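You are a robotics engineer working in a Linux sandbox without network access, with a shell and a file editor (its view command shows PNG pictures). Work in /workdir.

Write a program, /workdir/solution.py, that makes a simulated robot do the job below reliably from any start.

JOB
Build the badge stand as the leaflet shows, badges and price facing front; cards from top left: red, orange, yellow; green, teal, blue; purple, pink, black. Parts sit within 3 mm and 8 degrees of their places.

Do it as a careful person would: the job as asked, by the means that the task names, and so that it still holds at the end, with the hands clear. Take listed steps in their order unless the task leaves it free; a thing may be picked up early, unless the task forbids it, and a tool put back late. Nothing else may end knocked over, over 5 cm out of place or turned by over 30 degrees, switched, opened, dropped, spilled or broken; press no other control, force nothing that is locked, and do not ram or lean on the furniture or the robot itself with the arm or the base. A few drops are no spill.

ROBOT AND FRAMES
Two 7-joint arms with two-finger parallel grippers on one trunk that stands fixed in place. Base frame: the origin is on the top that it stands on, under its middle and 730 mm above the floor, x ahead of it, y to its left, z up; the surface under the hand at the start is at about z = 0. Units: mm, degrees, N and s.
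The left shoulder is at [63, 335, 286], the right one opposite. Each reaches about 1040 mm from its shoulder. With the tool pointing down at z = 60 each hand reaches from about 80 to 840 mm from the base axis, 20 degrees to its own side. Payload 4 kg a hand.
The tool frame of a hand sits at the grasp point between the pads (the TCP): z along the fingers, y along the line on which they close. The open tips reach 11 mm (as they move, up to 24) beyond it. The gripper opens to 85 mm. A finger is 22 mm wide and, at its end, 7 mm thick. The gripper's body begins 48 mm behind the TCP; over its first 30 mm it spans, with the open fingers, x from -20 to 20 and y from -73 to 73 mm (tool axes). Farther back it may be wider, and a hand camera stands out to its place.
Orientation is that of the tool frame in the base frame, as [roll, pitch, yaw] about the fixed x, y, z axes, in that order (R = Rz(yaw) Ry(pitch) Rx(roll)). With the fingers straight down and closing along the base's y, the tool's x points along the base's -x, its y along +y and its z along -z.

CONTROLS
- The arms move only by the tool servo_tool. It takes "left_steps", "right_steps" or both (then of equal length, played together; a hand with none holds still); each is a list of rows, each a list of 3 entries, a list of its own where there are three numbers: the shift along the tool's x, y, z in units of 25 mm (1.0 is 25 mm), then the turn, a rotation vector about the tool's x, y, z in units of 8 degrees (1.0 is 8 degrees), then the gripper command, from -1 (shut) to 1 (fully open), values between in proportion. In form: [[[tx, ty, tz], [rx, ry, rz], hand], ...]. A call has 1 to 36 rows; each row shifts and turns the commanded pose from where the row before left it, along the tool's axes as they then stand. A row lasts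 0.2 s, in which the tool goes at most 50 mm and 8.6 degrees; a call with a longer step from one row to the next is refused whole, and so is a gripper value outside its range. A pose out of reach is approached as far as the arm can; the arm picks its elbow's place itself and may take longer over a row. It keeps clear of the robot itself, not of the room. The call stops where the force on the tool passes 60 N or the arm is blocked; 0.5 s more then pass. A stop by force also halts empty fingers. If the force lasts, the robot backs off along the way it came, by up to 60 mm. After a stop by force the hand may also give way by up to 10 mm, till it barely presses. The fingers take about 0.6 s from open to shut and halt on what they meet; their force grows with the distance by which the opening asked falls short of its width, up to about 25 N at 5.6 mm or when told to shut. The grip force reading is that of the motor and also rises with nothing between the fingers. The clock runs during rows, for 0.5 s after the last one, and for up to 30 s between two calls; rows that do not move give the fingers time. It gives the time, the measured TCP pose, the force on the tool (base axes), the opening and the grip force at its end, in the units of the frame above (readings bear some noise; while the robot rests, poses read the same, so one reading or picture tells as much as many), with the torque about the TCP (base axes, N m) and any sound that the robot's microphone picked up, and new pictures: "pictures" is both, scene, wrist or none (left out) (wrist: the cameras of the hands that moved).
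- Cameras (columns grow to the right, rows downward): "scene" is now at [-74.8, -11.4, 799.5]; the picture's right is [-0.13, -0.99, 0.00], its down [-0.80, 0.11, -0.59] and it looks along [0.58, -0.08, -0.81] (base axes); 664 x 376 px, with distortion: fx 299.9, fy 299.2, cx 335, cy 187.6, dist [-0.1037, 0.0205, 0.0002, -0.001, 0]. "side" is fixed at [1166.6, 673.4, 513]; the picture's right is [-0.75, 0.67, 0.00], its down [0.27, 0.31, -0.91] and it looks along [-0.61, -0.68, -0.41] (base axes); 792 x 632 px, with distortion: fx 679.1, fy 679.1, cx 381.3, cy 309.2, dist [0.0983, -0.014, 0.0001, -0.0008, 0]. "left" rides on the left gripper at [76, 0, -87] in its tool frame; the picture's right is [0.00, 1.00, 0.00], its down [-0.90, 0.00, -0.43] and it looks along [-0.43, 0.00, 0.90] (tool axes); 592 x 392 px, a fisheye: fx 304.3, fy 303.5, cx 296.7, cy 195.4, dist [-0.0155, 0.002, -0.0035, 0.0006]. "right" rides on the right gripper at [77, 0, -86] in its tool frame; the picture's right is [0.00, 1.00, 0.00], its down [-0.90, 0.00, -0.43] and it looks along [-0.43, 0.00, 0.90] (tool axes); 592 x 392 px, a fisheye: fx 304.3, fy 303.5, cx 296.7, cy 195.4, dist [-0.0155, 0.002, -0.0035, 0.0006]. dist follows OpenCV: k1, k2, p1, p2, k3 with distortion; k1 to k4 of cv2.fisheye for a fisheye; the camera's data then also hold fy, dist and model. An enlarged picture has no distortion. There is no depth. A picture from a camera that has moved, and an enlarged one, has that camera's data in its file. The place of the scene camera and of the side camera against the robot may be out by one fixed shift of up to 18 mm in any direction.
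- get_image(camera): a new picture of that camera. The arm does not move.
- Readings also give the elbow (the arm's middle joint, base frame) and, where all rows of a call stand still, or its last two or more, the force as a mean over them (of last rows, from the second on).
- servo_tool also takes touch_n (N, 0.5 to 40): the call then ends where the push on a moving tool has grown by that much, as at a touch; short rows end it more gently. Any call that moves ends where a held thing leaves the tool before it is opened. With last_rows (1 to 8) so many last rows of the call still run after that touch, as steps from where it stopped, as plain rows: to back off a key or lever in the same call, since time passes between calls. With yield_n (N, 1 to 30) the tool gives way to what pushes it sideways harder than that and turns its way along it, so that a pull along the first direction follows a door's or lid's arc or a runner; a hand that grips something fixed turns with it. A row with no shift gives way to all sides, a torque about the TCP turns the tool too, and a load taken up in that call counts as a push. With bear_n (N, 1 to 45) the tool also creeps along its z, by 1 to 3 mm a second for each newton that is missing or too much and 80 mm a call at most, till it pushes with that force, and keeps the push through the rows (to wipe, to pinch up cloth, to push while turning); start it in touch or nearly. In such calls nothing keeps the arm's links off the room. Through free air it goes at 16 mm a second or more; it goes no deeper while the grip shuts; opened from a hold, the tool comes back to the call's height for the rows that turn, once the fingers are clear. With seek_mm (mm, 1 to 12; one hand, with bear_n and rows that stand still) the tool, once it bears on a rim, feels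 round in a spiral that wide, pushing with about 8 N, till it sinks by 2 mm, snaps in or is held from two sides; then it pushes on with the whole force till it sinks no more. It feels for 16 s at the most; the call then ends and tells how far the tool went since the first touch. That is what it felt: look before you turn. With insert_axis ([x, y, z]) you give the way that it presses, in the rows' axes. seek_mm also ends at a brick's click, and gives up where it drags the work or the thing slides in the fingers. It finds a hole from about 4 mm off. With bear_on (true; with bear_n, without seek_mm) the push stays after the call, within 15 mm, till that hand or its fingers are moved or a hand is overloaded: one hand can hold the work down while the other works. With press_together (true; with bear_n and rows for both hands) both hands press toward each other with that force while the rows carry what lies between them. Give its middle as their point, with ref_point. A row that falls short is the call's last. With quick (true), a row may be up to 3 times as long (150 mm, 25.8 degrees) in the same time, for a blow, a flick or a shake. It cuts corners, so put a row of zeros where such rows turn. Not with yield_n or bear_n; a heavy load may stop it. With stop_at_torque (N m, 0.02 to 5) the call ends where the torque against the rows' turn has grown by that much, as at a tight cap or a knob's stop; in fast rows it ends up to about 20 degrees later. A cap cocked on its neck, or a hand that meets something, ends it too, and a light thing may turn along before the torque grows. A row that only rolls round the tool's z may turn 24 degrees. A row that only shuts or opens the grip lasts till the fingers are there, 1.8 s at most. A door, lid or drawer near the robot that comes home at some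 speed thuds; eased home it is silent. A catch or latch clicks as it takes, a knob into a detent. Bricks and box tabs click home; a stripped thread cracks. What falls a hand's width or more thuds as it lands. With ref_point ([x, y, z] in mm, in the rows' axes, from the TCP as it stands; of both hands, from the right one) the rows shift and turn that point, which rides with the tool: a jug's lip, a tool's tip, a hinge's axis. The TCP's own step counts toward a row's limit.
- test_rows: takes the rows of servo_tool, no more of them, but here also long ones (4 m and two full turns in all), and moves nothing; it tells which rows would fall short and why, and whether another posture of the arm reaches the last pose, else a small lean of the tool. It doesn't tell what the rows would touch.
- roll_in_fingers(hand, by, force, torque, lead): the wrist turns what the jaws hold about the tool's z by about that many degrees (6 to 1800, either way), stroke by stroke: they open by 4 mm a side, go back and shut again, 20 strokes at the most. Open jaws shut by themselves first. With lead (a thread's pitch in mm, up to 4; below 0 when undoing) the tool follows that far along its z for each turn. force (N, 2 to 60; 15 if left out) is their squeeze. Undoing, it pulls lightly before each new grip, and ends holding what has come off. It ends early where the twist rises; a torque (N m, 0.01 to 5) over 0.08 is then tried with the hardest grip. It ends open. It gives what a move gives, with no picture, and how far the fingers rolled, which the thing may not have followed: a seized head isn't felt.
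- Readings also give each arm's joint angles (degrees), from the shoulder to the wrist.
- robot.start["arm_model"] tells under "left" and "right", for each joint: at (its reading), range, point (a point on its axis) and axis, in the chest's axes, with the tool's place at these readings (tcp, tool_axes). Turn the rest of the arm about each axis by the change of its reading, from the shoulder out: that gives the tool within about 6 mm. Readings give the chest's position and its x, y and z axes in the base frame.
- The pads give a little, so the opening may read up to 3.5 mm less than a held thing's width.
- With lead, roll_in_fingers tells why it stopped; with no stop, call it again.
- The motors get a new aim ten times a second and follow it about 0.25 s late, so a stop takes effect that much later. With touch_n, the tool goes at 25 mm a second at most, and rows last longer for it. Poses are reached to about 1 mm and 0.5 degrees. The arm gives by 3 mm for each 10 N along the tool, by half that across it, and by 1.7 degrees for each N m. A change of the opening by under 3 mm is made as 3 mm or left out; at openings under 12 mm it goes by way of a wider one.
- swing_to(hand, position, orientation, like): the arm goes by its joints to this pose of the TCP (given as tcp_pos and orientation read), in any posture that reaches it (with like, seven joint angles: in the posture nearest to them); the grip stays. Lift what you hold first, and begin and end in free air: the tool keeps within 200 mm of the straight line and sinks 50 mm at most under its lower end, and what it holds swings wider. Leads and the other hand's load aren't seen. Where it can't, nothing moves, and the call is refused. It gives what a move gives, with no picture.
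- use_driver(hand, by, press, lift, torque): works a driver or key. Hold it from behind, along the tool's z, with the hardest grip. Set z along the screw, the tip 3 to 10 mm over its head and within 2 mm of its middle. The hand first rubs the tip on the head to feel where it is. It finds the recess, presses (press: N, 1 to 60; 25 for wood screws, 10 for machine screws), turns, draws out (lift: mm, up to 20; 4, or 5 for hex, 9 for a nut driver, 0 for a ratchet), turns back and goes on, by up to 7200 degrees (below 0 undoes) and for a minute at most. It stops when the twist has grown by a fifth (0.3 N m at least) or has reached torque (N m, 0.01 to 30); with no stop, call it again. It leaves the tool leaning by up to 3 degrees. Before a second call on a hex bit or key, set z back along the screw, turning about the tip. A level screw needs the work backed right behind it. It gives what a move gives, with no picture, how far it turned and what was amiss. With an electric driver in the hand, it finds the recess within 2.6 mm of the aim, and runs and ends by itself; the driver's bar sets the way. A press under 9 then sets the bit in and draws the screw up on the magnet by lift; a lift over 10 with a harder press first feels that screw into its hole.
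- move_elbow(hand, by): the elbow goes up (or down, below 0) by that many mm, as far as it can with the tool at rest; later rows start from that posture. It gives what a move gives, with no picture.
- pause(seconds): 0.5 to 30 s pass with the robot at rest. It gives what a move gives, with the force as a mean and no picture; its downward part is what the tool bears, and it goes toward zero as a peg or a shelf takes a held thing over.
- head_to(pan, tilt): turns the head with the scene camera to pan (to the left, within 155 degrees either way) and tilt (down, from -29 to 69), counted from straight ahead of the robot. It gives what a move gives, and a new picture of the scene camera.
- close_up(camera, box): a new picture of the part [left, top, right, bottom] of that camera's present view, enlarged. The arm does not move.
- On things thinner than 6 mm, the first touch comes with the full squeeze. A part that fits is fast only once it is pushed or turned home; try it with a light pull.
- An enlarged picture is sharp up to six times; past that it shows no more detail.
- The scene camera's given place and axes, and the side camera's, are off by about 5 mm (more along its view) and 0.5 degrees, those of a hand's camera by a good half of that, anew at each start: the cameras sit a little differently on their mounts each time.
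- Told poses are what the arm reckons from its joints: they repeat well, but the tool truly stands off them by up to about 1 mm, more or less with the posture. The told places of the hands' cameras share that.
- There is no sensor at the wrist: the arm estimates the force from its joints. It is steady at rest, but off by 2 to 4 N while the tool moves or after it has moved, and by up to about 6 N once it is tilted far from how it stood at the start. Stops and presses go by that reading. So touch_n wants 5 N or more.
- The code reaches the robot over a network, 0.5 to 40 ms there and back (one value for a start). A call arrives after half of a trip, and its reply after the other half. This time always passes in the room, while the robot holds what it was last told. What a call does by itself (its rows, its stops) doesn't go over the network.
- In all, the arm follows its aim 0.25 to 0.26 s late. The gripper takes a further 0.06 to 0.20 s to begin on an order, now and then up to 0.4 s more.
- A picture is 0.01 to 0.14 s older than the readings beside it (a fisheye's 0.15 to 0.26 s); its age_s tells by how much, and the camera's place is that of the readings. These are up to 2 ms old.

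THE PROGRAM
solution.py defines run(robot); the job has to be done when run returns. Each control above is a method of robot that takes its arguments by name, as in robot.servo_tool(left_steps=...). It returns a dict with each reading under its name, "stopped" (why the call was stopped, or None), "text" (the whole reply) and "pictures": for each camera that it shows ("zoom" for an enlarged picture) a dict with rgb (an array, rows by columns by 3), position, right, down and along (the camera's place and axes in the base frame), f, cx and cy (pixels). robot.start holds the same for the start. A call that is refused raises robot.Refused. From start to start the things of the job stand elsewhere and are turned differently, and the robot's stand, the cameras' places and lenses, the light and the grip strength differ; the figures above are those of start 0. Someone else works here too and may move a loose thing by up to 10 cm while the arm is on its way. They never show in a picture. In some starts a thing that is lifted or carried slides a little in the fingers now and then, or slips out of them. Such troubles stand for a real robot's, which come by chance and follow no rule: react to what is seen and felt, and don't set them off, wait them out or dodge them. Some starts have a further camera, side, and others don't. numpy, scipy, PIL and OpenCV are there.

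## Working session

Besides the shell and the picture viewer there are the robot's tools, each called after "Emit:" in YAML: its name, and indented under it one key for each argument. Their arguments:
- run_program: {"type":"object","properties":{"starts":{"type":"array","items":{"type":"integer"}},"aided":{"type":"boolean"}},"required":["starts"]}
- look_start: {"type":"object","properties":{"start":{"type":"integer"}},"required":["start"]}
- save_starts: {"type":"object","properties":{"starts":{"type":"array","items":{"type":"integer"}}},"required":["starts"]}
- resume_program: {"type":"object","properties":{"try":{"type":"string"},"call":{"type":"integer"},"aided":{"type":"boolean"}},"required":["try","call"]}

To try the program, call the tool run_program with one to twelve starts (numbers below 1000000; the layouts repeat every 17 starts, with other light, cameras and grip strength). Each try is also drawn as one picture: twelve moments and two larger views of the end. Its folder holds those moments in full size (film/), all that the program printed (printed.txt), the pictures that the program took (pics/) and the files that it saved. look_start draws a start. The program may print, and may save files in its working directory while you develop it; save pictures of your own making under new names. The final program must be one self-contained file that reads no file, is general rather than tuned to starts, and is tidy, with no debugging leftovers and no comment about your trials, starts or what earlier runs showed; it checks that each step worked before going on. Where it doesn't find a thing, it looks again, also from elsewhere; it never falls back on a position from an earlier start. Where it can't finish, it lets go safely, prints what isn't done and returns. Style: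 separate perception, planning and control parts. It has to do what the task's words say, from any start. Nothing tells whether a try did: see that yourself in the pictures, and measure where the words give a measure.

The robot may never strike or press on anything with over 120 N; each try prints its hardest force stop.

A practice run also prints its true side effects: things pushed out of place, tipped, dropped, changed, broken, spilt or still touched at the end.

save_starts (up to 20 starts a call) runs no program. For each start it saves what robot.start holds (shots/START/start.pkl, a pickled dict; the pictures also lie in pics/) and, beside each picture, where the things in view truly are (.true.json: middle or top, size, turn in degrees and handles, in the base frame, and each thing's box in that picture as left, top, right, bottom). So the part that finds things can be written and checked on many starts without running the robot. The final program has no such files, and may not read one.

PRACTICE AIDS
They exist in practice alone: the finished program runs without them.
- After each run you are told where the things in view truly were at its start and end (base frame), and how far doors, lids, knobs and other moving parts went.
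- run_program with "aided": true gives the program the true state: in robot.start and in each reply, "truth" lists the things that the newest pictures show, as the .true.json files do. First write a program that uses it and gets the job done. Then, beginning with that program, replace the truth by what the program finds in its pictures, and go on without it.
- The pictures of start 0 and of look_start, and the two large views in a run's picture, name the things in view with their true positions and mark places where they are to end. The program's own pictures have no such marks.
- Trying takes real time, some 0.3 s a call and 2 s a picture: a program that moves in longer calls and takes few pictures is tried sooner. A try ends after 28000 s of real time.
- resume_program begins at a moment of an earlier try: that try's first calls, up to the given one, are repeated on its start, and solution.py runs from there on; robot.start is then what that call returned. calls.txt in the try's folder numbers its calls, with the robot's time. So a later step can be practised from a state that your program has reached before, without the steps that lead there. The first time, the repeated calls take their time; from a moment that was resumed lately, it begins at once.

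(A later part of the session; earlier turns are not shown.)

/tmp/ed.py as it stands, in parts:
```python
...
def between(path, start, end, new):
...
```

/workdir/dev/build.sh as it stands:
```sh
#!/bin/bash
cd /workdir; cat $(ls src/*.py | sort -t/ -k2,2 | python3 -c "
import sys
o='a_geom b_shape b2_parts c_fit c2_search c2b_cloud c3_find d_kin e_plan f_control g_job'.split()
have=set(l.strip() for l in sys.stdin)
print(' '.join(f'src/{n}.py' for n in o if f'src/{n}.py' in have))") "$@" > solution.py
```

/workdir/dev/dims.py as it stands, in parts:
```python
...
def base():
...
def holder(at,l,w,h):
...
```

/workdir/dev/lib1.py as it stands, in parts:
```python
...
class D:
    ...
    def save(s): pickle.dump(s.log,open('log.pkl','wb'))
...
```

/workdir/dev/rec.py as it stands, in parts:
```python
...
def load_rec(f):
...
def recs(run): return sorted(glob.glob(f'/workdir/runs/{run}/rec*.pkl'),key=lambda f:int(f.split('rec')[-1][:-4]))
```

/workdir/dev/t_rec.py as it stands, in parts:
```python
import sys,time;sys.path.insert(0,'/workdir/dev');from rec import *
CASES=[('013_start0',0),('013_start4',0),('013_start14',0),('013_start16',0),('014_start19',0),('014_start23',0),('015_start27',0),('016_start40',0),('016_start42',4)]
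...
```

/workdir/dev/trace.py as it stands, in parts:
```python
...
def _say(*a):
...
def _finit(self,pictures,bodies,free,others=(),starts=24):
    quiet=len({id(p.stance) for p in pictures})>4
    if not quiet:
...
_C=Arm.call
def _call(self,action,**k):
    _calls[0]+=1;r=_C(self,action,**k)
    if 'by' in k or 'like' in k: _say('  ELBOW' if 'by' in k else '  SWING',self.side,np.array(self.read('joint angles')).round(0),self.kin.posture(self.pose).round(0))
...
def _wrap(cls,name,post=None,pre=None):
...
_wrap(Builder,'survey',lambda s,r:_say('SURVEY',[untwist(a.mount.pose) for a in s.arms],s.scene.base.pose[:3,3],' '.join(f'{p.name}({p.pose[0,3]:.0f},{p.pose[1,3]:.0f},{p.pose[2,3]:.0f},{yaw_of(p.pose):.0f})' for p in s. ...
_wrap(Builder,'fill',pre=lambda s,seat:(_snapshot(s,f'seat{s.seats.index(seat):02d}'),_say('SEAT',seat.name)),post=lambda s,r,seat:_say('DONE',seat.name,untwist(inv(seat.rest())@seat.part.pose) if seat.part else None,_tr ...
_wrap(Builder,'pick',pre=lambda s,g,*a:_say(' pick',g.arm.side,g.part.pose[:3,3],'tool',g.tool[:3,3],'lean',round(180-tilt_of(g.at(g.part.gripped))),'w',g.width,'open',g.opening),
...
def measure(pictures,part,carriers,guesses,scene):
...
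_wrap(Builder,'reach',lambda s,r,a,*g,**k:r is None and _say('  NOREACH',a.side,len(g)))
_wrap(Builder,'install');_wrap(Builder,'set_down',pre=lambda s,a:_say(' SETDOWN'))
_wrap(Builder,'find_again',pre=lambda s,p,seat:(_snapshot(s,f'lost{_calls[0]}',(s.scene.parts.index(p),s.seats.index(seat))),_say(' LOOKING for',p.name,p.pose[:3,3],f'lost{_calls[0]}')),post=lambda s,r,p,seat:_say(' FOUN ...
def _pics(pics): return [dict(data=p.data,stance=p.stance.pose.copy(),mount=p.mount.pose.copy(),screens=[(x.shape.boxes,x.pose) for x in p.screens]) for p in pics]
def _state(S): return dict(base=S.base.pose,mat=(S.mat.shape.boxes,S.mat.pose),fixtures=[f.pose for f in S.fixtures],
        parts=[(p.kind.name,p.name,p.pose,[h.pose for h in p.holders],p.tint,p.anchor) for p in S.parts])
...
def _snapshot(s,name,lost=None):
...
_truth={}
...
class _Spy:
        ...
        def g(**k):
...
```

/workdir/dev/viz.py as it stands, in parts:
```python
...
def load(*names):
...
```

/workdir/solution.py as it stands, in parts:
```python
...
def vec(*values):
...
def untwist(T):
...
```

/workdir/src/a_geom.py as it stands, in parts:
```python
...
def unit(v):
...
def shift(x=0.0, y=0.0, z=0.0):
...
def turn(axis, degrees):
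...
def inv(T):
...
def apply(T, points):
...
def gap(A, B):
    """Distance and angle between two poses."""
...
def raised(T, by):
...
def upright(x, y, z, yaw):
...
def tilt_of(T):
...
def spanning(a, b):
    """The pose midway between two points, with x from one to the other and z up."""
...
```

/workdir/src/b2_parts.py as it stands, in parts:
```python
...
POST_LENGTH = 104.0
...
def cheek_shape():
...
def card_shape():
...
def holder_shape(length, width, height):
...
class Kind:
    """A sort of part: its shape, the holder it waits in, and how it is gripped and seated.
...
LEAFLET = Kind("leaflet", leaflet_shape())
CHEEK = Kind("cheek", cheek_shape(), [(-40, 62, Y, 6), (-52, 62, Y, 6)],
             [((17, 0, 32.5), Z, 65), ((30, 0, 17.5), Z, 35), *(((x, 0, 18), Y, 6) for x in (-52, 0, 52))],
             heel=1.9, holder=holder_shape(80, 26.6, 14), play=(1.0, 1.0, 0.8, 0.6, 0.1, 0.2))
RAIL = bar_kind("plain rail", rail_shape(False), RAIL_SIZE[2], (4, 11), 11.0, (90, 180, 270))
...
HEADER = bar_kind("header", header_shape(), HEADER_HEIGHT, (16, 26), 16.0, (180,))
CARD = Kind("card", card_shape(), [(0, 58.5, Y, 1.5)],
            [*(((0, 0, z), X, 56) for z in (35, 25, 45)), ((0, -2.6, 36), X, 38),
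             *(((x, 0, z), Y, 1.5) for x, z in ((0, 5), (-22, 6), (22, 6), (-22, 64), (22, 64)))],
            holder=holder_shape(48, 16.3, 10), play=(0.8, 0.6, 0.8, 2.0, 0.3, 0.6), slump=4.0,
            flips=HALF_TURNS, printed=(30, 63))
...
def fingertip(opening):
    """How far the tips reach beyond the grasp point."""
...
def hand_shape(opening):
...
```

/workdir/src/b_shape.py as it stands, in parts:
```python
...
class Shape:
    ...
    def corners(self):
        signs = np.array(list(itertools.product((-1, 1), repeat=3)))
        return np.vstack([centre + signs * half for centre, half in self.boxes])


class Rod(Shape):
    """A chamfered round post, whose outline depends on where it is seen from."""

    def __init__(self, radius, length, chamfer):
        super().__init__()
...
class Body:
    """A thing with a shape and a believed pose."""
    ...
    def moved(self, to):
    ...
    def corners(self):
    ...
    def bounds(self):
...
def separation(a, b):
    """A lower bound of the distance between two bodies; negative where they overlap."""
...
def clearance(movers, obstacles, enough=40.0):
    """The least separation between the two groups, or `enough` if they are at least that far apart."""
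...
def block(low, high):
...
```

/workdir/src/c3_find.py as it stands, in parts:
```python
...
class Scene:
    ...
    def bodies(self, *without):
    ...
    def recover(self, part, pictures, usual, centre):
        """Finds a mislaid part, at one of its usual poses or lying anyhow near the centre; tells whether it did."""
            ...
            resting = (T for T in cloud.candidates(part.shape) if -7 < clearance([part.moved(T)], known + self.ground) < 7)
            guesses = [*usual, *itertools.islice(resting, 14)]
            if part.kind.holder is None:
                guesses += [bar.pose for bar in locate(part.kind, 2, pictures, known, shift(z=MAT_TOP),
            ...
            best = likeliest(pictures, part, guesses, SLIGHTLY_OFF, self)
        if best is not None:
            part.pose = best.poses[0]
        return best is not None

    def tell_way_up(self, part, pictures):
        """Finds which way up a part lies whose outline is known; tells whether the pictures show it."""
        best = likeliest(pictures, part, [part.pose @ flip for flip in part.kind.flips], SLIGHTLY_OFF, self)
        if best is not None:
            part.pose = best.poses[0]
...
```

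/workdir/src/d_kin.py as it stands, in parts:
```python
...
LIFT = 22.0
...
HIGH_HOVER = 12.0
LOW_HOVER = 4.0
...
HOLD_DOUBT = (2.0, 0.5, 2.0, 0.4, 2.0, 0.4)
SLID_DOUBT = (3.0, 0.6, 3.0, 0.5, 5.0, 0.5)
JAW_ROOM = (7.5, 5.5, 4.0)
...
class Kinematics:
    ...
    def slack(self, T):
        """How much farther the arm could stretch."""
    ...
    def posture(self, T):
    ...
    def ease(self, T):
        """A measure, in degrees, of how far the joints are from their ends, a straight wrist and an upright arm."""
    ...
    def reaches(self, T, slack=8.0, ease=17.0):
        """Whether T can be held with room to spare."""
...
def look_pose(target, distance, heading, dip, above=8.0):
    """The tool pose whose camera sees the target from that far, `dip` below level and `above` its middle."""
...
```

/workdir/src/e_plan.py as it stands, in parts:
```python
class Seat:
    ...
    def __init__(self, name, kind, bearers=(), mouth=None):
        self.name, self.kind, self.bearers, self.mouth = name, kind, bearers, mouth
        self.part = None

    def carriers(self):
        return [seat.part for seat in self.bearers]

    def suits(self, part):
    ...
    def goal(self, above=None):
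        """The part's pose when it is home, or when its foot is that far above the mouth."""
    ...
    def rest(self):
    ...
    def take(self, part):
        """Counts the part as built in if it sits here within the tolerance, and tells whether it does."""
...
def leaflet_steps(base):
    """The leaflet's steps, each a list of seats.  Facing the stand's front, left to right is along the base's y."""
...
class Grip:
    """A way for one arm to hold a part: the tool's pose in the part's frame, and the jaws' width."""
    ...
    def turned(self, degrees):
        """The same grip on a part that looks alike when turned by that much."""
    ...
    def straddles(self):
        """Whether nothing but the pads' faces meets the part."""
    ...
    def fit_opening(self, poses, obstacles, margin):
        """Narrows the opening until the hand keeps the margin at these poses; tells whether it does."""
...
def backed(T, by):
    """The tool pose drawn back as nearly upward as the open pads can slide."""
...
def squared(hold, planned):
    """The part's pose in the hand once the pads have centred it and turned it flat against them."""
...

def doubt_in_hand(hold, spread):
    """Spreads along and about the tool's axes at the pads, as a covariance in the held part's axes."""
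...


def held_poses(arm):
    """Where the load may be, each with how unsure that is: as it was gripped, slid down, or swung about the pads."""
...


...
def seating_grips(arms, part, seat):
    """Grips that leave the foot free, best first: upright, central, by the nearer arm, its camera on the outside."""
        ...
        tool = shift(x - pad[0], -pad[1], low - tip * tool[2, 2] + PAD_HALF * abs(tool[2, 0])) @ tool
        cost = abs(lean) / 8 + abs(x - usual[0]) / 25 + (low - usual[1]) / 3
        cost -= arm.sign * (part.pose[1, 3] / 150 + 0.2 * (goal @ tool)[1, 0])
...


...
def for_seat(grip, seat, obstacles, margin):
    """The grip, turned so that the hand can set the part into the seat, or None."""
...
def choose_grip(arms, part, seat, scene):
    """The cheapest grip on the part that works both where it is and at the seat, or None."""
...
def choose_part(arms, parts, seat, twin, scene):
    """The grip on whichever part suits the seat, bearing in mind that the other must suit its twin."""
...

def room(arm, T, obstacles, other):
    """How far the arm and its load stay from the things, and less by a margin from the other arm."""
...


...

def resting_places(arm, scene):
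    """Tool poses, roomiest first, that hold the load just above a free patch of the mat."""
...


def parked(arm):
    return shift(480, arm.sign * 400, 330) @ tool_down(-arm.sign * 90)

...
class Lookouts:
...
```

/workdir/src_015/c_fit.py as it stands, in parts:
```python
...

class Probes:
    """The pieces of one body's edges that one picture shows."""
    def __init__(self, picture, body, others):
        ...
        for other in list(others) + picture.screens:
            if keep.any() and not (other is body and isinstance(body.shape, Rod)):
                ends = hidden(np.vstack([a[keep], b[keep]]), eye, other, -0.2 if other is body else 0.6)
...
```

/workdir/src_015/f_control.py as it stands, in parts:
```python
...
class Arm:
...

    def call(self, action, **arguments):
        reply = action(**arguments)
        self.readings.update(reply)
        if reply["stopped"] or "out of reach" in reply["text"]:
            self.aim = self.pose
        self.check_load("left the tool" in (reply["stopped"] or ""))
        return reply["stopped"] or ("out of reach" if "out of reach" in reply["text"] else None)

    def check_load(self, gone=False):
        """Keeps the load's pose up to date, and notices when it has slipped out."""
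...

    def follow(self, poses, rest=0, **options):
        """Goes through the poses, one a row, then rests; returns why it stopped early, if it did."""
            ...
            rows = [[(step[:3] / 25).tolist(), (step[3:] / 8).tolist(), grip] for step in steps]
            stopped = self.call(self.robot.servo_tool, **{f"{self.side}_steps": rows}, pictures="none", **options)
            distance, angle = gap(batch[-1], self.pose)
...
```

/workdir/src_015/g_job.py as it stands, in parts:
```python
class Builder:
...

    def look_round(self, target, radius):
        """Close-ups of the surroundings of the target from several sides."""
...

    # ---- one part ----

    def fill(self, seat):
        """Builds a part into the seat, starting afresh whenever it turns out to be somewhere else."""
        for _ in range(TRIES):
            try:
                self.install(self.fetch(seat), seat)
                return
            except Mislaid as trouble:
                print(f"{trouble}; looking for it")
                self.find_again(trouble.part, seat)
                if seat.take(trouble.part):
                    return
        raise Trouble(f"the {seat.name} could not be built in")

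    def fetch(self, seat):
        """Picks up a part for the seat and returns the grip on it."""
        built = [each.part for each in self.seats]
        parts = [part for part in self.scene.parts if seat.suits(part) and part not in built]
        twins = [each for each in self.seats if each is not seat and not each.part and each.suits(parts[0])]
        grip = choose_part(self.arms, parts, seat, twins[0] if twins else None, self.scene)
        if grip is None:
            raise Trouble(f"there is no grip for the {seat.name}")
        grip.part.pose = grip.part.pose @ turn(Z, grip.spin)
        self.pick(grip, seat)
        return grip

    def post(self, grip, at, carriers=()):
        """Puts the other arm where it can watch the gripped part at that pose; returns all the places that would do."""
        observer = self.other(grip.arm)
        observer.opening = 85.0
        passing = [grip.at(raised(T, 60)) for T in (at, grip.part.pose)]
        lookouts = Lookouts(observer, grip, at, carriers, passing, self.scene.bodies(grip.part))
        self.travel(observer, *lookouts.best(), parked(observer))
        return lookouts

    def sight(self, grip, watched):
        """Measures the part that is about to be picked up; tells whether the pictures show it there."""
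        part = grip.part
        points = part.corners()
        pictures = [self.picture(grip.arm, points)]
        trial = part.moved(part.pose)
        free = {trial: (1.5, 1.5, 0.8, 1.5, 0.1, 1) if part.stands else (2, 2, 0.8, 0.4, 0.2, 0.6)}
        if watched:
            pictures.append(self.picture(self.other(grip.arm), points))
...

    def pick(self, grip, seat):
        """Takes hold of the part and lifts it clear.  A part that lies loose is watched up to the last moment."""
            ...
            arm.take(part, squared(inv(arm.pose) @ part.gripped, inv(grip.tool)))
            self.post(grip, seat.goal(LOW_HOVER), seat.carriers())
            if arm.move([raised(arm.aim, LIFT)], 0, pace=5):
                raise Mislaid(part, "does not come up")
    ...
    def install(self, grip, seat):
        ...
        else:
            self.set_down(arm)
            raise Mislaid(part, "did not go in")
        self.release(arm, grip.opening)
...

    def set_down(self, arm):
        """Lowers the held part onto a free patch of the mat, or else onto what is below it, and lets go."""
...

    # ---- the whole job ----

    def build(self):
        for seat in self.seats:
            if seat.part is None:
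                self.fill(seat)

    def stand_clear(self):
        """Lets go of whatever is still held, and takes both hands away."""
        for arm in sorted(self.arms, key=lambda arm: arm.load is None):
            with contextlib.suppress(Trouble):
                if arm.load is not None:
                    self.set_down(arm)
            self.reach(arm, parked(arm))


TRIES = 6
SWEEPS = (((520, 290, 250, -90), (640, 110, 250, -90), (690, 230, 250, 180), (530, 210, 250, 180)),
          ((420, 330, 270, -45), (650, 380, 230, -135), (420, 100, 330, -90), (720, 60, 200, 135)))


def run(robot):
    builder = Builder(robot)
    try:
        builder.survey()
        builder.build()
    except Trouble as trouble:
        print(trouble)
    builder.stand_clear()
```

```bash
cd /workdir && cat > /tmp/e.py <<'EOF'
import sys
sys.path.insert(0,'/workdir/dev');from ed import *
# quicker hiding test
sub('src/b_shape.py','''        return np.vstack([centre + signs * half for centre, half in self.boxes])
''','''        return np.vstack([centre + signs * half for centre, half in self.boxes])

    @functools.cached_property
    def ball(self):
        low, high = self.corners.min(0), self.corners.max(0)
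        return (low + high) / 2, np.linalg.norm(high - low) / 2
''')
sub('src/c_fit.py','''class Probes:''','''def may_hide(other, body, eye):
    """A quick test of whether the other body comes near the lines of sight to this one."""
    (middle, radius), (other_middle, other_radius) = body.shape.ball, other.shape.ball
    sight, toward = apply(body.pose, middle) - eye, apply(other.pose, other_middle) - eye
    return np.linalg.norm(toward - np.clip(toward @ sight / (sight @ sight), 0, 1) * sight) < radius + other_radius + 2


class Probes:''')
sub('src/c_fit.py','if keep.any() and not (other is body and isinstance(body.shape, Rod)):','if keep.any() and may_hide(other, body, eye) and not (other is body and isinstance(body.shape, Rod)):')
c='src/c3_find.py'
sub(c,'''            guesses = [*usual, *itertools.islice(resting, 14)]
''','''            sides = part.kind.flips[:2 if part.kind.printed else 1]
            guesses = [*usual, *(T @ flip for T in itertools.islice(resting, 12) for flip in sides)]
''')
sub(c,'''        if best is not None:
            part.pose = best.poses[0]
        return best is not None

    def tell''','''        if best is not None:
            part.pose = best.poses[0]
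        if isinstance(part.shape, Rod):
            ends = sorted(apply(part.pose, [0 * Z, POST_LENGTH * Z]), key=lambda end: end[2])
            part.pose = spanning(*ends) @ turn(Y, 90) @ shift(*-part.kind.middle)
        return best is not None

    def tell''')

# planning
c='src/e_plan.py'
between(c,'def doubt_in_hand(','def held_poses(','''def doubt_at(frame, spread):
    """Spreads along and about the axes of a frame that is given in a part's, as a covariance in the part's axes."""
    R, lever = frame[:3, :3], np.cross(np.eye(3), frame[:3, 3])
    carry = np.block([[R, np.radians(lever @ R)], [np.zeros((3, 3)), R]])
    return carry @ np.diag(np.square(spread)) @ carry.T


def doubt_in_hand(hold, spread):
    return doubt_at(inv(hold) @ shift(z=12), spread)


''')
sub(c,'''def room(arm,''','''def clasping_grips(arms, part, scene):
    """Grips, best first, that lift the part however it lies, reaching as far round it as the ground allows."""
    options, obstacles = [], scene.bodies(part) + scene.ground
    for (rank, (middle, axis, width)), way, angle in itertools.product(enumerate(part.kind.clasps), (1, -1), range(0, 360, 15)):
        along = apply(turn(axis, angle), np.roll(axis, 1))
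        frame = pose(np.array([np.cross(way * axis, along), way * axis, along]).T, middle)
        T = part.pose @ frame
        for arm in arms if T[2, 2] < -0.55 else ():
            cost = rank / 6 + (180 - tilt_of(T)) / 15 - arm.sign * T[1, 3] / 300 - min(arm.kin.ease(T), 30) / 15
            options.append((cost, arm, frame, width))
    for cost, arm, frame, width in sorted(options, key=lambda option: option[0]):
        for depth in (12, 8, 5.5, 4, 3, 2, 1):
            grip = Grip(arm, part, frame @ shift(z=depth - fingertip(width)), width, cost)
            T = grip.at(part.pose)
            if grip.straddles() and clearance(arm.bodies(T, width), obstacles) > -0.7 and \\
                    grip.fit_opening([T, backed(T, LIFT)], obstacles, 1.2):
                yield grip
                break


def standing_off(grip, at, other):
    """The tool pose, drawn straight back from the grip, where the hand is in open air beside the other arm."""
    for by in range(0, 200, 10):
        T = grip.at(at) @ shift(z=-by)
        if clearance(grip.arm.bodies(T, grip.opening), [grip.part.moved(at), *other], 60) > 48:
            break
    return T


def meetings(giver, taker, obstacles):
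    """Poses for a part, best first, at which both grips on it can be had, each hand coming from its own side."""
    a, b = giver.tool[:3, 2], taker.tool[:3, 2]
    down, across = unit(a + b), unit(b - a) * giver.arm.sign
    centred = pose(np.array([np.cross(down, across), across, -down])) @ shift(*(giver.tool + taker.tool)[:3, 3] / -2)
    options = []
    for x, y, z, yaw, pitch, roll in itertools.product((440, 520, 600), (0, 90, -90), (230, 300, 370),
                                                       (0, 30, -30), (0, 20, -20), (0, 15, -15)):
        at = upright(x, y, z, yaw) @ turn(Y, pitch) @ turn(X, roll) @ centred
        poses = [(grip.arm.kin, grip.at(at) @ shift(z=-by)) for grip in (giver, taker) for by in (0, 100)]
        if all(kin.slack(T) > 25 for kin, T in poses):
            options.append((min(30, *(kin.ease(T) for kin, T in poses)) - z / 40 - (abs(yaw) + abs(roll)) / 15, at))
    for merit, at in sorted(options, key=lambda option: -option[0])[:60]:
        arms = [grip.arm.bodies(grip.at(at), grip.opening) for grip in (giver, taker)]
        if merit > 3 and clearance([*arms[0], *arms[1], giver.part.moved(at)], obstacles) > 35 and \\
                min(clearance(arms[0][1:], arms[1]), clearance(arms[0], arms[1][1:])) > 30:
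            yield at


def can_meet(giver, taker):
    """Whether the two hands can come at the part together, and draw back from it, without touching."""
    if not -0.75 < giver.tool[:3, 2] @ taker.tool[:3, 2] < 0.65:
        return False
    return all(separation(*(Body("hand", hand_shape(round(grip.opening)), grip.tool @ shift(z=-by))
                            for grip, by in zip((giver, taker), backs))) > 5
               for backs in ((0, 0), (0, 20), (20, 0), (0, 45), (45, 0)))


def hand_overs(giver, other, seat, scene):
    """Ways to pass a held part on, best first: the other arm's grip for the seat, and the part's pose meanwhile."""
    obstacles = scene.bodies(giver.part)
    for option in seating_grips([other], giver.part, seat):
        if any(can_meet(giver, option.turned(angle)) for angle in seat.kind.turns):
            grip = for_seat(option, seat, obstacles, 2.5)
            for spin in seat.kind.turns if grip else ():
                if can_meet(giver, grip.turned(spin)):
                    for at in itertools.islice(meetings(giver, grip.turned(spin), obstacles), 2):
                        grip.spin = spin
                        yield grip, at


def showings(giver, other, scene):
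    """Ways to hold a sheet up so that the other arm's camera faces its front: both arms' tool poses."""
    for dip, heading in itertools.product((115, 130), range(0, 360, 45)):
        tool = shift(*giver.part.kind.middle) @ turn(X, 90) @ look_pose(0 * X, 230, heading, dip)
        viewer = Grip(other, giver.part, tool, 70, 0)
        if giver.tool[1, 2] < 0.5 and can_meet(giver, viewer):
            for at in itertools.islice(meetings(giver, viewer, scene.bodies(giver.part)), 1):
                yield giver.at(at), viewer.at(at)


def choose_rescue(arms, parts, seat, scene):
    """A grip that lifts one of the parts such that the other arm can take it over for the seat, or None."""
    for part in parts:
        for grip in itertools.islice(clasping_grips(arms, part, scene), 25):
            if next(hand_overs(grip, arms[grip.arm is arms[0]], seat, scene), None):
                return grip
    return None


def room(arm,''')
sub('src/d_kin.py','SLID_DOUBT =','LYING_DOUBT = (2.0, 2.0, 0.8, 0.3, 0.3, 0.6)\nSLID_DOUBT =')
EOF
python3 /tmp/e.py; cat dev/t_plan.py | head -30
cat > dev/t_resc.py <<'EOF'
import sys,time;sys.path.insert(0,'/workdir/dev');from rec import *
import os
snap=pickle.load(open('/workdir/runs/016_start42/seat03.pkl','rb'))
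class R: start=snap['start']
B=Builder(R());B.arms[0].readings.update(snap['readings'])
CASES=[('013_start0',0,4),('013_start4',0,1),('013_start14',0,1),('013_start16',0,5),('014_start19',0,0),('014_start23',0,2),('015_start27',0,0),('016_start40',0,0),('016_start42',4,10)]
for a in sys.argv[1:]:
    run,i,k=CASES[int(a)]
    S,p,pics,st=load_rec(recs(run)[i]);cache=f'/tmp/pose{a}.npy'
    if not os.path.exists(cache):
        t=time.time();S.recover(p,pics,st['usual'],st['region'][0]);S.tell_way_up(p,pics);np.save(cache,p.pose);print('find',round(time.time()-t))
    p.pose=np.load(cache)
    seats=[s for step in leaflet_steps(S.base) for s in step]
    for s in seats[:k]:
        s.part=next((q for q in S.parts if s.suits(q) and gap(q.pose,s.goal())[0]<8),None)
    seat=seats[k];t=time.time()
    d=choose_grip(B.arms,p,seat,S);t1=time.time()
    gr=choose_rescue(B.arms,[p],seat,S);t2=time.time()
    print(run,p.name,seat.name,'direct',d and d.tool[:3,3],f'{t1-t:.1f}s {t2-t1:.1f}s')
    if gr:
        o=B.other(gr.arm);h,at=next(hand_overs(gr,o,seat,S));h=h.turned(h.spin)
        print('  rescue',gr.arm.side,gr.width,gr.opening,'tip',apply(gr.tool,Z*fingertip(gr.width)),'dir',gr.tool[:3,2],'lean',round(180-tilt_of(gr.at(p.pose))),'\n  taker',h.tool[:3,3],h.tool[:3,2],'at',at[:3,3],[x.arm.kin.posture(x.at(at)).round() for x in (gr,h)])
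        for x in B.arms: x.aim=parked(x);x.load=None
        gr.arm.load,gr.arm.hold=p,inv(gr.tool)
        r1=route(gr.arm,raised(gr.at(p.pose),22),gr.at(at),S.bodies(p),o.laden(o.aim))
        so=standing_off(h,at,gr.arm.bodies(gr.at(at)));r2=route(o,o.aim,so,S.bodies(p),gr.arm.laden(gr.at(at)))
        print('  routes',r1 and len(r1),r2 and len(r2),gap(so,h.at(at))[0])
        if p.kind.printed:
            sh=next(showings(gr,o,S),None);print('  show',sh and [(T[:3,3],T[:3,2],x.kin.posture(T).round()) for T,x in zip(sh,(gr.arm,o))],
              sh and [bool(route(gr.arm,raised(gr.at(p.pose),22),sh[0],S.bodies(p),o.laden(o.aim))),bool(route(o,o.aim,sh[1],S.bodies(p),gr.arm.laden(sh[0])))])
        gr.arm.load=None
EOF
python3 dev/t_resc.py 0 1 2 3 > /tmp/a.txt 2>&1 & python3 dev/t_resc.py 4 5 6 7 8; wait; cat /tmp/a.txt
```

```text
import pickle,sys,time,json,numpy as np,glob
sys.path.insert(0,'dev');from viz import *
g=load(*ALL);globals().update(g)
np.set_printoptions(suppress=True,precision=1,linewidth=200)
class R: pass
def world(st):
    r=R();r.start=pickle.load(open(f'shots/{st}/start.pkl','rb'));b=Builder(r)
    things={}
    for f in glob.glob(f'shots/{st}/pics/*.true.json'):
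        for t in json.load(open(f))['things']: things[(t['name'],tuple(t['centre']))]=t
    dx=[t for t in things.values() if 'cheek' in t['name']][0]['centre'][0]-725
    S=Scene.__new__(Scene);S.base=Part(BASE,upright(569+dx,15,29,0));S.parts=[];S.fixtures=[Part(LEAFLET,upright(385+min(dx,0)*.7,-100,3,88)@turn(X,-29))]
    S.mat=Body('mat',block((-165,-380,0),(165,380,9)),shift(595+dx,0));S.ground=[S.mat,Body('table',block((-200,-1000,-40),(1200,1000,0)),np.eye(4))]
    for t in things.values():
        n=t['name'];k=CHEEK if 'cheek' in n else RAIL if 'plain' in n else DRILLED if 'drill' in n else POST if 'dowel' in n else HEADER if 'header' in n else SLATE if 'slate' in n else CARD if 'card' in n else None
        if k is None: continue
        p=Part(k,upright(t['centre'][0]-3*(k is CARD),t['centre'][1],t['foot_top_z'][0],-90 if k is CHEEK else t['yaw']))
        if k is CARD:p.name=n.replace(' badge','')
        S.parts.append(p)
    for n,x,y in(('pink',563,320),('black',613,320),('red',563,220),('orange',663,220),('green',613,220),('teal',513,220),('purple',463,220),('yellow',463,320),('blue',513,320)):
        if not any(p.name==n+' card' for p in S.parts): p=Part(CARD,upright(x-3+dx,y,9,90));p.name=n+' card';S.parts.append(p)
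    b.scene=S;b.steps=leaflet_steps(S.base);fake(b);return b
def put(a,T,w=85):
    a.aim=T;a.readings[a.side+'_tcp_pos']=T[:3,3];a.readings[a.side+'_orientation']=Rotation.from_matrix(T[:3,:3]).as_euler('xyz',degrees=True);a.readings[a.side+'_elbow']=a.kin.elbow(T);a.readings[a.side+'_gripper_width']=w
def fake(b):
    for a in b.arms:
        put(a,parked(a))
        def mv(path,rest=0,a=a,**k):
            if path: put(a,path[-1],a.width if a.load else a.opening);a.tops=max(T[2,3] for T in path);a.check_load()
        def clasp(w,d,a=a): put(a,a.aim,w);return True
find 51
014_start19 cheek left cheek direct None 0.0s 1.0s
find 37
014_start23 plain rail low rail direct None 0.1s 1.4s
  rescue right 22.0 37.0 tip [ 0.  0. 19.] dir [0. 0. 1.] lean 1 
  taker [-33.49   0.    28.95] [-0.71  0.   -0.71] at [526.84  85.48 248.79] [array([ 14.,  45.,   0.,  89., -79.,  71., 110.]), array([ -6.,  47.,   0.,  96., -66.,  81., -58.])]
  routes 2 1 99.99999999999997
find 54
015_start27 cheek left cheek direct [-40.     0.    86.42] 0.0s 0.7s
  rescue left 6 21.0 tip [48.89  0.    6.41] dir [-0.26  0.   -0.97] lean 15 
  taker [-49.42   0.    88.31] [ 0.57  0.   -0.82] at [420.25 -13.13 175.73] [array([ 19.,  34.,   0.,  91., -32.,  69.,  82.]), array([  18.,   32.,    0.,   80.,  -30.,   81., -104.])]
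  routes 2 1 90.00000000000006
find 52
016_start40 cheek left cheek direct None 0.0s 0.7s
find 44
016_start42 blue card blue card direct None 0.4s 1.0s
  rescue left 56 71.0 tip [  0.   -11.59  31.89] dir [ 0.   -0.97 -0.26] lean 35 
  taker [ 0.    0.   82.76] [ 0.  0. -1.] at [626.5   97.01 176.57] [array([ -1.,  54.,   0.,  63., -52.,  87., -34.]), array([ 44.,  34.,   0.,  77.,  17.,  42., 100.])]
  routes 2 2 60.00000000000005
  show [(array([429.54,  64.05, 205.21]), array([-0.13, -0.93, -0.36]), array([ -2.,  42.,   0., 113., -72.,  75.,  27.])), (array([450.46, -64.05, 254.79]), array([-0.13,  0.93, -0.36]), array([ -2.,  37.,   0., 109., -70.,  78., -78.]))] [True, True]
find 42
013_start0 drilled rail top rail direct None 0.2s 0.9s
  rescue right 22.0 37.0 tip [ 0.  8. 11.] dir [0. 1. 0.] lean 1 
  taker [45.    0.   28.28] [ 0.  0. -1.] at [586.07 -92.77 202.5 ] [array([  -4.,   40.,    0.,  101.,  -76.,   64., -111.]), array([ 29.,  37.,   0.,  78., -29.,  38.,  -4.])]
  routes 2 1 129.99999999999991
find 55
013_start4 cheek right cheek direct None 0.0s 0.7s
  rescue right 65 80.0 tip [16.74 -0.97 32.5 ] dir [-0.26 -0.97  0.  ] lean 15 
  taker [-40.     0.    86.42] [ 0.  0. -1.] at [ 539.51 -107.55  175.22] [array([  -5.,   48.,    0.,   84.,  -54.,   87., -110.]), array([44., 23.,  0., 99., 21., 25., 80.])]
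  routes 2 1 89.99999999999999
find 59
013_start14 cheek right cheek direct None 0.0s 0.6s
find 47
013_start16 red card red card direct None 0.0s 2.3s
```

```bash
cd /workdir && cat > /tmp/e.py <<'EOF'
import sys
sys.path.insert(0,'/workdir/dev');from ed import *
c='src/b2_parts.py'
between(c,'CHEEK = Kind(','             heel=1.9','''CHEEK = Kind("cheek", cheek_shape(), [(-40, 62, Y, 6), (-52, 62, Y, 6), (8, 40, Y, 6), (25, 24, Y, 6)],
             [((17, 0, 32.5), Z, 65), ((-10, 0, 32.5), Z, 65), ((-46.5, 0, 79), X, 47), ((36, 0, 17.5), Z, 35),
              ((62, 0, 17.5), Z, 35), *(((x, 0, z), Y, 6) for x, z in ((0, 18), (-52, 18), (52, 18), (-52, 75)))],
''')
between(c,'CARD = Kind(','            holder=holder_shape(48, 16.3','''CARD = Kind("card", card_shape(), [(x, 58.5, Y, 1.5) for x in (0, -15, 15)],
            [((0, -2.6, 36), X, 38), *(((0, 0, z), X, 56) for z in (35, 25, 45, 12, 58)), ((0, -2.6, 36), Z, 38),
             *(((x, 0, z), Y, 1.5) for x, z in ((0, 5), (-22, 6), (22, 6), (-22, 64), (22, 64), (0, 65))),
             *(((x, 0, 35), Z, 70) for x in (-17, 17, 0))],
''')
sub('src/e_plan.py','(low - usual[1]) / 3','abs(low - usual[1]) / 3')
EOF
python3 /tmp/e.py
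python3 dev/t_resc.py 2 3 4 7
cat > /tmp/t.py <<'EOF'
import sys,time;sys.path.insert(0,'/workdir/dev');from rec import *
snap=pickle.load(open('/workdir/runs/016_start42/seat03.pkl','rb'))
class R: start=snap['start']
B=Builder(R());B.arms[0].readings.update(snap['readings'])
for run,a in (('013_start16',3),('013_start14',2),('014_start19',4)):
  S,p,pics,st=load_rec(recs(run)[0]);p.pose=np.load(f'/tmp/pose{a}.npy');print(p.bounds())
  obs=S.bodies(p)+S.ground;arm=B.arms[0]
  for middle,axis,width in p.kind.clasps:
    best=(-99,)
    for way,angle,depth in itertools.product((1,-1),range(0,360,15),(1,3)):
        along = apply(turn(axis, angle), np.roll(axis, 1))
        T=p.pose@pose(np.array([np.cross(way * axis, along), way * axis, along]).T, middle)@shift(z=depth-fingertip(width))
        if T[2,2]<-.55:
            c=[(round(clearance(arm.bodies(T,width+8)[:1],[o]),1),o.name) for o in obs]
            if min(c)[0]>best[0]: best=(*min(c),round(180-tilt_of(T)),depth,sorted(c)[1])
    if best[0]>-99: print(middle,axis,width,best)
EOF
python3 /tmp/t.py
```

```text
013_start14 cheek right cheek direct None 0.0s 0.8s
  rescue right 47 62.0 tip [-46.5  -11.59  75.89] dir [ 0.   -0.97 -0.26] lean 6 
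  taker [33.21 -0.   50.65] [-0.5   0.   -0.87] at [ 578.12 -127.51  179.52] [array([  13.,   30.,    0.,   86.,  -28.,   43., -113.]), array([  20.,   38.,    0.,   99.,  -87.,   43., -112.])]
  routes 2 1 119.99999999999997
013_start16 red card red card direct None 0.0s 5.1s
014_start19 cheek left cheek direct None 0.0s 1.1s
  rescue left 47 62.0 tip [-46.5   -5.66  73.34] dir [ 0.   -0.71 -0.71] lean 25 
  taker [31.94 -0.   50.78] [-0.42  0.   -0.91] at [448.13   8.71 160.72] [array([ 22.,  29.,   0.,  88., -32.,  75., -72.]), array([ 20.,  38.,   0.,  79., -31.,  75., -36.])]
  routes 2 1 160.0
016_start40 cheek left cheek direct None 0.0s 1.8s
(array([536.89, 131.26,   9.36]), array([622.23, 215.39,  38.13]))
(0, -2.6, 36) [1. 0. 0.] 38 (np.float64(-11.3), 'holder', 32, 1, (np.float64(-3.7), 'mat'))
(0, 0, 35) [1. 0. 0.] 56 (np.float64(-14.2), 'holder', 32, 1, (np.float64(-5.1), 'mat'))
(0, 0, 25) [1. 0. 0.] 56 (np.float64(-10.7), 'teal card', 32, 1, (np.float64(-8.6), 'holder'))
(0, 0, 45) [1. 0. 0.] 56 (np.float64(-12.5), 'holder', 28, 1, (np.float64(-10.4), 'teal card'))
(0, 0, 12) [1. 0. 0.] 56 (np.float64(-7.9), 'teal card', 40, 1, (np.float64(-7.5), 'mat'))
(0, 0, 58) [1. 0. 0.] 56 (np.float64(-8.0), 'holder', 32, 1, (np.float64(-5.2), 'green card'))
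(0, -2.6, 36) [0. 0. 1.] 38 (np.float64(-6.9), 'green card', 28, 1, (np.float64(-3.0), 'drilled rail'))
(-17, 0, 35) [0. 0. 1.] 70 (np.float64(-13.0), 'plain rail', 2, 3, (np.float64(-8.1), 'cheek'))
(17, 0, 35) [0. 0. 1.] 70 (np.float64(-11.6), 'teal card', 28, 1, (np.float64(-5.9), 'green card'))
(0, 0, 35) [0. 0. 1.] 70 (np.float64(-12.7), 'green card', 2, 1, (np.float64(-12.7), 'plain rail'))
(array([ 571.45, -102.14,   10.03]), array([662.28,  37.97,  50.08]))
(17, 0, 32.5) [0. 0. 1.] 65 (np.float64(-12.2), 'holder', 21, 1, (np.float64(1.3), 'mat'))
(-10, 0, 32.5) [0. 0. 1.] 65 (np.float64(-12.2), 'holder', 21, 1, (np.float64(1.3), 'mat'))
(-46.5, 0, 79) [1. 0. 0.] 47 (np.float64(11.8), 'base', 6, 1, (np.float64(31.7), 'mat'))
(36, 0, 17.5) [0. 0. 1.] 35 (np.float64(-12.9), 'holder', 26, 1, (np.float64(-2.7), 'mat'))
(62, 0, 17.5) [0. 0. 1.] 35 (np.float64(-2.7), 'mat', 26, 1, (np.float64(-2.3), 'holder'))
(array([ 612.25, -129.59,    9.42]), array([713.88,  12.8 ,  51.73]))
(17, 0, 32.5) [0. 0. 1.] 65 (np.float64(-11.3), 'holder', 20, 1, (np.float64(2.1), 'mat'))
(-10, 0, 32.5) [0. 0. 1.] 65 (np.float64(-10.5), 'holder', 20, 1, (np.float64(2.9), 'mat'))
(-46.5, 0, 79) [1. 0. 0.] 47 (np.float64(12.3), 'base', 5, 1, (np.float64(32.2), 'mat'))
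(36, 0, 17.5) [0. 0. 1.] 35 (np.float64(-2.4), 'mat', 26, 1, (np.float64(-2.1), 'holder'))
(62, 0, 17.5) [0. 0. 1.] 35 (np.float64(-0.5), 'mat', 20, 1, (np.float64(8.5), 'table'))
```

```bash
cd /workdir && cat > /tmp/e.py <<'EOF'
import sys
sys.path.insert(0,'/workdir/dev');from ed import *
c='src/e_plan.py'
between(c,'def choose_rescue(','def room(','''def choose_rescue(arms, parts, seat, scene):
    """A grip that lifts one of the parts, if possible such that the other arm can take it over for the seat."""
    grips = [grip for part in parts for grip in itertools.islice(clasping_grips(arms, part, scene), 25)]
    passable = (grip for grip in grips if next(hand_overs(grip, arms[grip.arm is arms[0]], seat, scene), None))
    return next(itertools.chain(passable, grips), None)


''')
between(c,'def resting_places(','def parked(','''def resting_places(arm, attitude, scene):
    """Tool poses, roomiest first, that hold the load just above a free patch of the mat or the base."""
    obstacles, places = scene.bodies(arm.load), []
    for x, y, angle, ground in itertools.product(range(400, 781, 30), range(-390, 391, 30), (0, 90, -90),
                                                 (scene.mat, scene.base)):
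        T = upright(x, y, 0, angle) @ pose(attitude[:3, :3])
        T = raised(T, ground.bounds()[1][2] + 12 - arm.load.moved(T @ arm.hold).bounds()[0][2])
        inside = np.abs(apply(inv(ground.pose), arm.load.moved(T @ arm.hold).corners())) < ground.shape.corners.max(0)
        if inside[:, :2].all() and arm.kin.slack(T) > 30:
            others = [body for body in obstacles if body is not ground]
            places.append((clearance(arm.laden(T), others, 60) - gap(T, arm.aim)[0] / 30, T))
    return [T for _, T in sorted(places, key=lambda place: -place[0])[:20] if arm.kin.reaches(T)]


''')
c='src/f_control.py'
sub(c,'''    def call(self, action, **arguments):
        reply = action(**arguments)
        self.readings.update(reply)
        if reply["stopped"] or "out of reach" in reply["text"]:
            self.aim = self.pose
        self.check_load("left the tool" in (reply["stopped"] or ""))
''','''    def call(self, action, way=(), **arguments):
        reply = action(**arguments)
        self.readings.update(reply)
        if reply["stopped"] or "out of reach" in reply["text"]:
            self.aim = self.pose
        self.check_load("left the tool" in (reply["stopped"] or ""), way)
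''')
between(c,'    def check_load(','    def follow(','''    def check_load(self, gone=False, way=()):
        """Keeps the load's pose up to date.  If it has slipped out, it did so a little way back."""
        if self.load is not None:
            self.load.pose = self.pose @ self.hold
            if gone or self.width < self.held_width / 2:
                part, self.load, self.aim = self.load, None, self.pose
                if way:
                    part.pose = way[max(0, np.argmin([sum(gap(T, self.aim)) for T in way]) - 2)] @ self.hold
                raise Mislaid(part, "slipped out of the fingers")

''')
sub(c,'self.call(self.robot.servo_tool, **{','self.call(self.robot.servo_tool, batch, **{')
c='src/g_job.py'
between(c,'    def look_round(','    # ---- one part ----','''    def look_round(self, target, points, count):
        """Close-ups of the points from several sides of the target."""
        pictures = []
        for arm, poses in ring_of_views(self.arms, target, self.obstacles(), count).items():
            for T in poses:
                arm.opening = 85.0
                if self.reach(arm, T) is not None:
                    pictures.append(self.picture(arm, points))
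        return pictures

    def find_again(self, part, seat):
        """Looks for a mislaid part below where it was last known to be, and then farther off."""
        usual = [part.pose, part.anchor, seat.rest(), *(holder.pose for holder in part.holders)]
        last = vec(*part.middle[:2], 25)
        around = (130 + part.kind.foot[1, 0]) * np.array([X, Y, -X, -Y, Z / 2])
        for centre in (last, vec(*part.anchor[:2, 3], 25), *(last + 200 * way for way in (Y, -Y, X, -X))):
            pictures = self.look_round(centre, centre + around, 7)
            if len(pictures) > 2 and self.scene.recover(part, pictures, usual, centre):
                if seat.take(part) or part.stands or self.scene.tell_way_up(
                        part, self.look_round(part.middle, (part.corners() - part.middle) * 1.2 + part.middle, 5)):
                    part.anchor = part.pose
                    return
        self.scene.parts.remove(part)
        raise Trouble(f"the {part.name} is not to be seen")

''')
between(c,'    def fill(','    def post(','''    def fill(self, seat):
        """Builds a part into the seat, starting afresh whenever it turns out to be somewhere else."""
        while seat.part is None and seat.tries < TRIES:
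            try:
                self.install(self.fetch(seat), seat)
            except Mislaid as trouble:
                print(f"{trouble}; looking for it")
                seat.tries += 1
                self.find_again(trouble.part, seat)
                seat.take(trouble.part)

    def fetch(self, seat):
        """Picks up a part for the seat and returns the grip on it."""
        built = [each.part for each in self.seats]
        parts = [part for part in self.scene.parts if seat.suits(part) and part not in built]
        twins = [each for each in self.seats if each is not seat and not each.part and any(map(each.suits, parts))]
        grip = choose_part(self.arms, parts, seat, twins[0] if twins else None, self.scene)
        if grip is None:
            return self.rescue(parts, seat)
        grip.part.pose = grip.part.pose @ turn(Z, grip.spin)
        self.pick(grip, seat)
        return grip

    def rescue(self, parts, seat):
        """Picks up a part that lies awkwardly and passes it to the other hand, whose grip it returns."""
        giver = choose_rescue(self.arms, parts, seat, self.scene)
        if giver is None:
            raise Trouble(f"there is no grip for the {seat.name}")
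        arm, other, part = giver.arm, self.other(giver.arm), giver.part
        self.pick(giver)
        attitude = arm.aim
        if part.kind.printed:
            self.show(giver)
        giver.tool = inv(arm.hold)
        for taker, at in itertools.islice(hand_overs(giver, other, seat, self.scene), 5):
            other.opening = taker.opening
            waiting = standing_off(taker.turned(taker.spin), at, arm.bodies(giver.at(at)))
            if self.meet(arm, giver.at(at), waiting) and self.hand_over(giver, taker):
                self.post(taker, seat.goal(LOW_HOVER), seat.carriers())
                return taker
        self.set_down(arm, attitude)
        raise Mislaid(part, "could not be passed on")

    def meet(self, arm, goal, other_goal):
        return self.reach(arm, goal) is not None and self.reach(self.other(arm), other_goal) is not None

    def show(self, grip):
        """Shows a held sheet's front to the other arm's camera, to learn which way up it is."""
        arm, part = grip.arm, grip.part
        if any(self.meet(arm, *poses) for poses in itertools.islice(showings(grip, self.other(arm), self.scene), 4)):
            if self.scene.tell_way_up(part, [self.picture(each, part.corners()) for each in self.arms]):
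                arm.take(part, inv(arm.pose) @ part.pose)

    def hand_over(self, giver, taker):
        """Passes the part from one hand to the other, which waits close by; tells whether that worked."""
        part, waiting = giver.part, taker.arm.aim
        pictures = [self.picture(arm, part.corners()) for arm in self.arms]
        if not measure(pictures, part, (), held_poses(giver.arm), self.scene):
            return False
        spun = part.pose @ turn(Z, taker.spin)
        at = taker.at(spun)
        if taker.arm.move([at @ shift(z=-45)], 0, pace=15) or taker.arm.move([at], 2, pace=5, touch_n=8) or \\
                not taker.arm.clasp(taker.width, False):
            taker.arm.grip(taker.opening)
            taker.arm.move([waiting], pace=10)
            return False
        giver.arm.load = None
        giver.arm.grip(giver.opening)
        away = standing_off(giver, giver.arm.aim @ inv(giver.tool), taker.arm.bodies())
        giver.arm.move([giver.arm.aim @ shift(z=-20), away], pace=10)
        taker.arm.take(part, squared(inv(taker.arm.pose) @ spun, inv(taker.tool)))
        return True

''')
sub(c,'''        free = {trial: (1.5, 1.5, 0.8, 1.5, 0.1, 1) if part.stands else (2, 2, 0.8, 0.4, 0.2, 0.6)}
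''','''        free = {trial: STANDING_DOUBT if part.stands else doubt_at(inv(part.pose) @ shift(*part.middle), LYING_DOUBT)}
''')
sub('src/d_kin.py','LYING_DOUBT =','STANDING_DOUBT = (1.5, 1.5, 0.8, 1.5, 0.1, 1.0)\nLYING_DOUBT =')
sub(c,'def pick(self, grip, seat):','def pick(self, grip, seat=None):')
sub(c,'''            self.post(grip, seat.goal(LOW_HOVER), seat.carriers())
            if arm.move''','''            if seat:
                self.post(grip, seat.goal(LOW_HOVER), seat.carriers())
            if arm.move''')
sub(c,'''            self.set_down(arm)
            raise''','''            self.set_down(arm, arm.aim)
            raise''')
between(c,'    def set_down(','    # ---- the whole job','''    def set_down(self, arm, attitude):
        """Lowers the held part onto a free patch, or else onto what is below it, and lets go."""
        self.reach(arm, *resting_places(arm, attitude, self.scene))
        arm.move([raised(arm.aim, -arm.load.bounds()[0][2] - 5)], 1, pace=4, touch_n=6)
        self.release(arm, min(arm.width + 12, 85))

''')
between(c,'    def build(','TRIES = 6','''    def build(self):
        """Fills the seats in the leaflet's order; one that fails gets another turn once its neighbours are in."""
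        due = []
        for step in self.steps:
            due += step
            for seat in due * 2:
                if seat.part is None and all(seat.carriers()):
                    try:
                        self.fill(seat)
                    except Trouble as trouble:
                        print(trouble)
                        seat.tries += 1
                        self.stand_clear()

    def stand_clear(self):
        """Lets go of whatever is still held, and takes both hands away."""
        for arm in sorted(self.arms, key=lambda arm: arm.load is None):
            with contextlib.suppress(Trouble):
                if arm.load is not None:
                    self.set_down(arm, arm.aim)
            self.reach(arm, parked(arm))


''')
sub(c,'TRIES = 6','TRIES = 8')
sub(c,'''    builder.stand_clear()
''','''    builder.stand_clear()
    undone = [seat.name for seat in builder.seats if seat.part is None] if builder.seats else ["the whole stand"]
    print("not done: " + ", ".join(undone) if undone else "the stand is built")
''')
sub('src/e_plan.py','''        self.part = None

''','''        self.part = None
        self.tries = 0

''')
c='dev/trace.py'
sub(c,'def _call(self,action,**k):\n    _calls[0]+=1;r=_C(self,action,**k)','def _call(self,action,*a,**k):\n    _calls[0]+=1;r=_C(self,action,*a,**k)')
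sub(c,"_wrap(Builder,'set_down',pre=lambda s,a:_say(' SETDOWN'))","""_wrap(Builder,'set_down',pre=lambda s,*a:_say(' SETDOWN'))
_wrap(Builder,'rescue',pre=lambda s,*a:_say(' RESCUE'));_wrap(Builder,'show',lambda s,r,g:_say('  shown',g.part.pose[:3,2],'hold',untwist(g.arm.hold@g.tool)))
_wrap(Builder,'hand_over',lambda s,r,g,t:_say('  HANDED',r,t.arm.side,t.tool[:3,3],t.tool[:3,2],'w',t.arm.width,'F',np.array(t.arm.read('ft_force'))))
_wrap(Arm,'clasp',lambda s,r,w,d:(d or not r) and _say('  clasp',r,w,s.width,s.read('finger_force')))
_L=likeliest
def likeliest(pictures,part,guesses,spread,scene):
    _tr.clear();r=_L(pictures,part,guesses,spread,scene);_say('   likeliest',len(pictures),r and (round(r.merit),round(r.grade,2),apply(r.poses[0],part.kind.middle)),*_tr[:40]);return r
_tr=[];_TP=try_pose
def try_pose(*a):
    r=_TP(*a);_tr.append(f'{r.merit:.0f}/{r.grade:.2f}');return r
_wrap(Scene,'tell_way_up',lambda s,r,p,pics:_say('  wayup',r,'y',p.pose[:3,1],'z',p.pose[:3,2]),lambda S,p,pics:_pickle.dump(dict(scene=_state(S),part=S.parts.index(p),pics=_pics(pics),truth=dict(_truth.get('all',{}))),open(f'way{_calls[0]}.pkl','wb')))""")
sub(c,"    quiet=len({id(p.stance) for p in pictures})>4","    quiet=len({id(p.stance) for p in pictures})>4 or starts==12")
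sub(c,"_wrap(Builder,'fill',pre=lambda s,seat:(_snapshot(s,f'seat{s.seats.index(seat):02d}')","_wrap(Builder,'fill',pre=lambda s,seat:(_snapshot(s,f'seat{s.seats.index(seat):02d}'+'b'*seat.tries)")
EOF
python3 /tmp/e.py; cat > dev/drops.py <<'EOF'


# dev only: open the fingers on purpose somewhere on the way, to practise the recovery
_rng=np.random.default_rng(int(abs(np.sum(np.array(range(1,4))))) )
_dropped={}
_IN=Builder.install
def _install(self,grip,seat):
    global _rng
    if not _dropped: _rng=np.random.default_rng(int(self.arms[0].robot.start['pictures']['left']['rgb'].sum())%100000);_dropped[0]=1
    arm=grip.arm
    if seat.name not in _dropped and _rng.random()<DROP_P.get(seat.kind.name,0):
        _dropped[seat.name]=1
        moves=passage(arm,self.other(arm),seat.goal(HIGH_HOVER)@inv(arm.hold),self.obstacles())
        if moves:
            for m,path in moves[:-1]: m.journey(path,2)
            rows=arm.kin.rows(arm.aim,moves[-1][1],45.)
            k=int(_rng.integers(1,len(rows)));arm.follow(rows[:k],0)
            part,arm.load=arm.load,None;_say(' DROP',part.name,part.middle)
            arm.opening=min(85,grip.width+25);arm.follow(rows[k:k+2],4)
            raise Mislaid(part,'was dropped for practice')
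    return _IN(self,grip,seat)
Builder.install=_install
DROP_P={'cheek':.35,'plain rail':.3,'drilled rail':.3,'card':.2,'dowel':.4,'header':.6,'price slate':.7}
EOF
dev/build.sh dev/trace.py dev/drops.py && python3 -c "
exec(open('solution.py').read())" && rm -f trace.txt; python3 -m pyflakes solution.py 2>/dev/null | head
```

```text
(no output)
```

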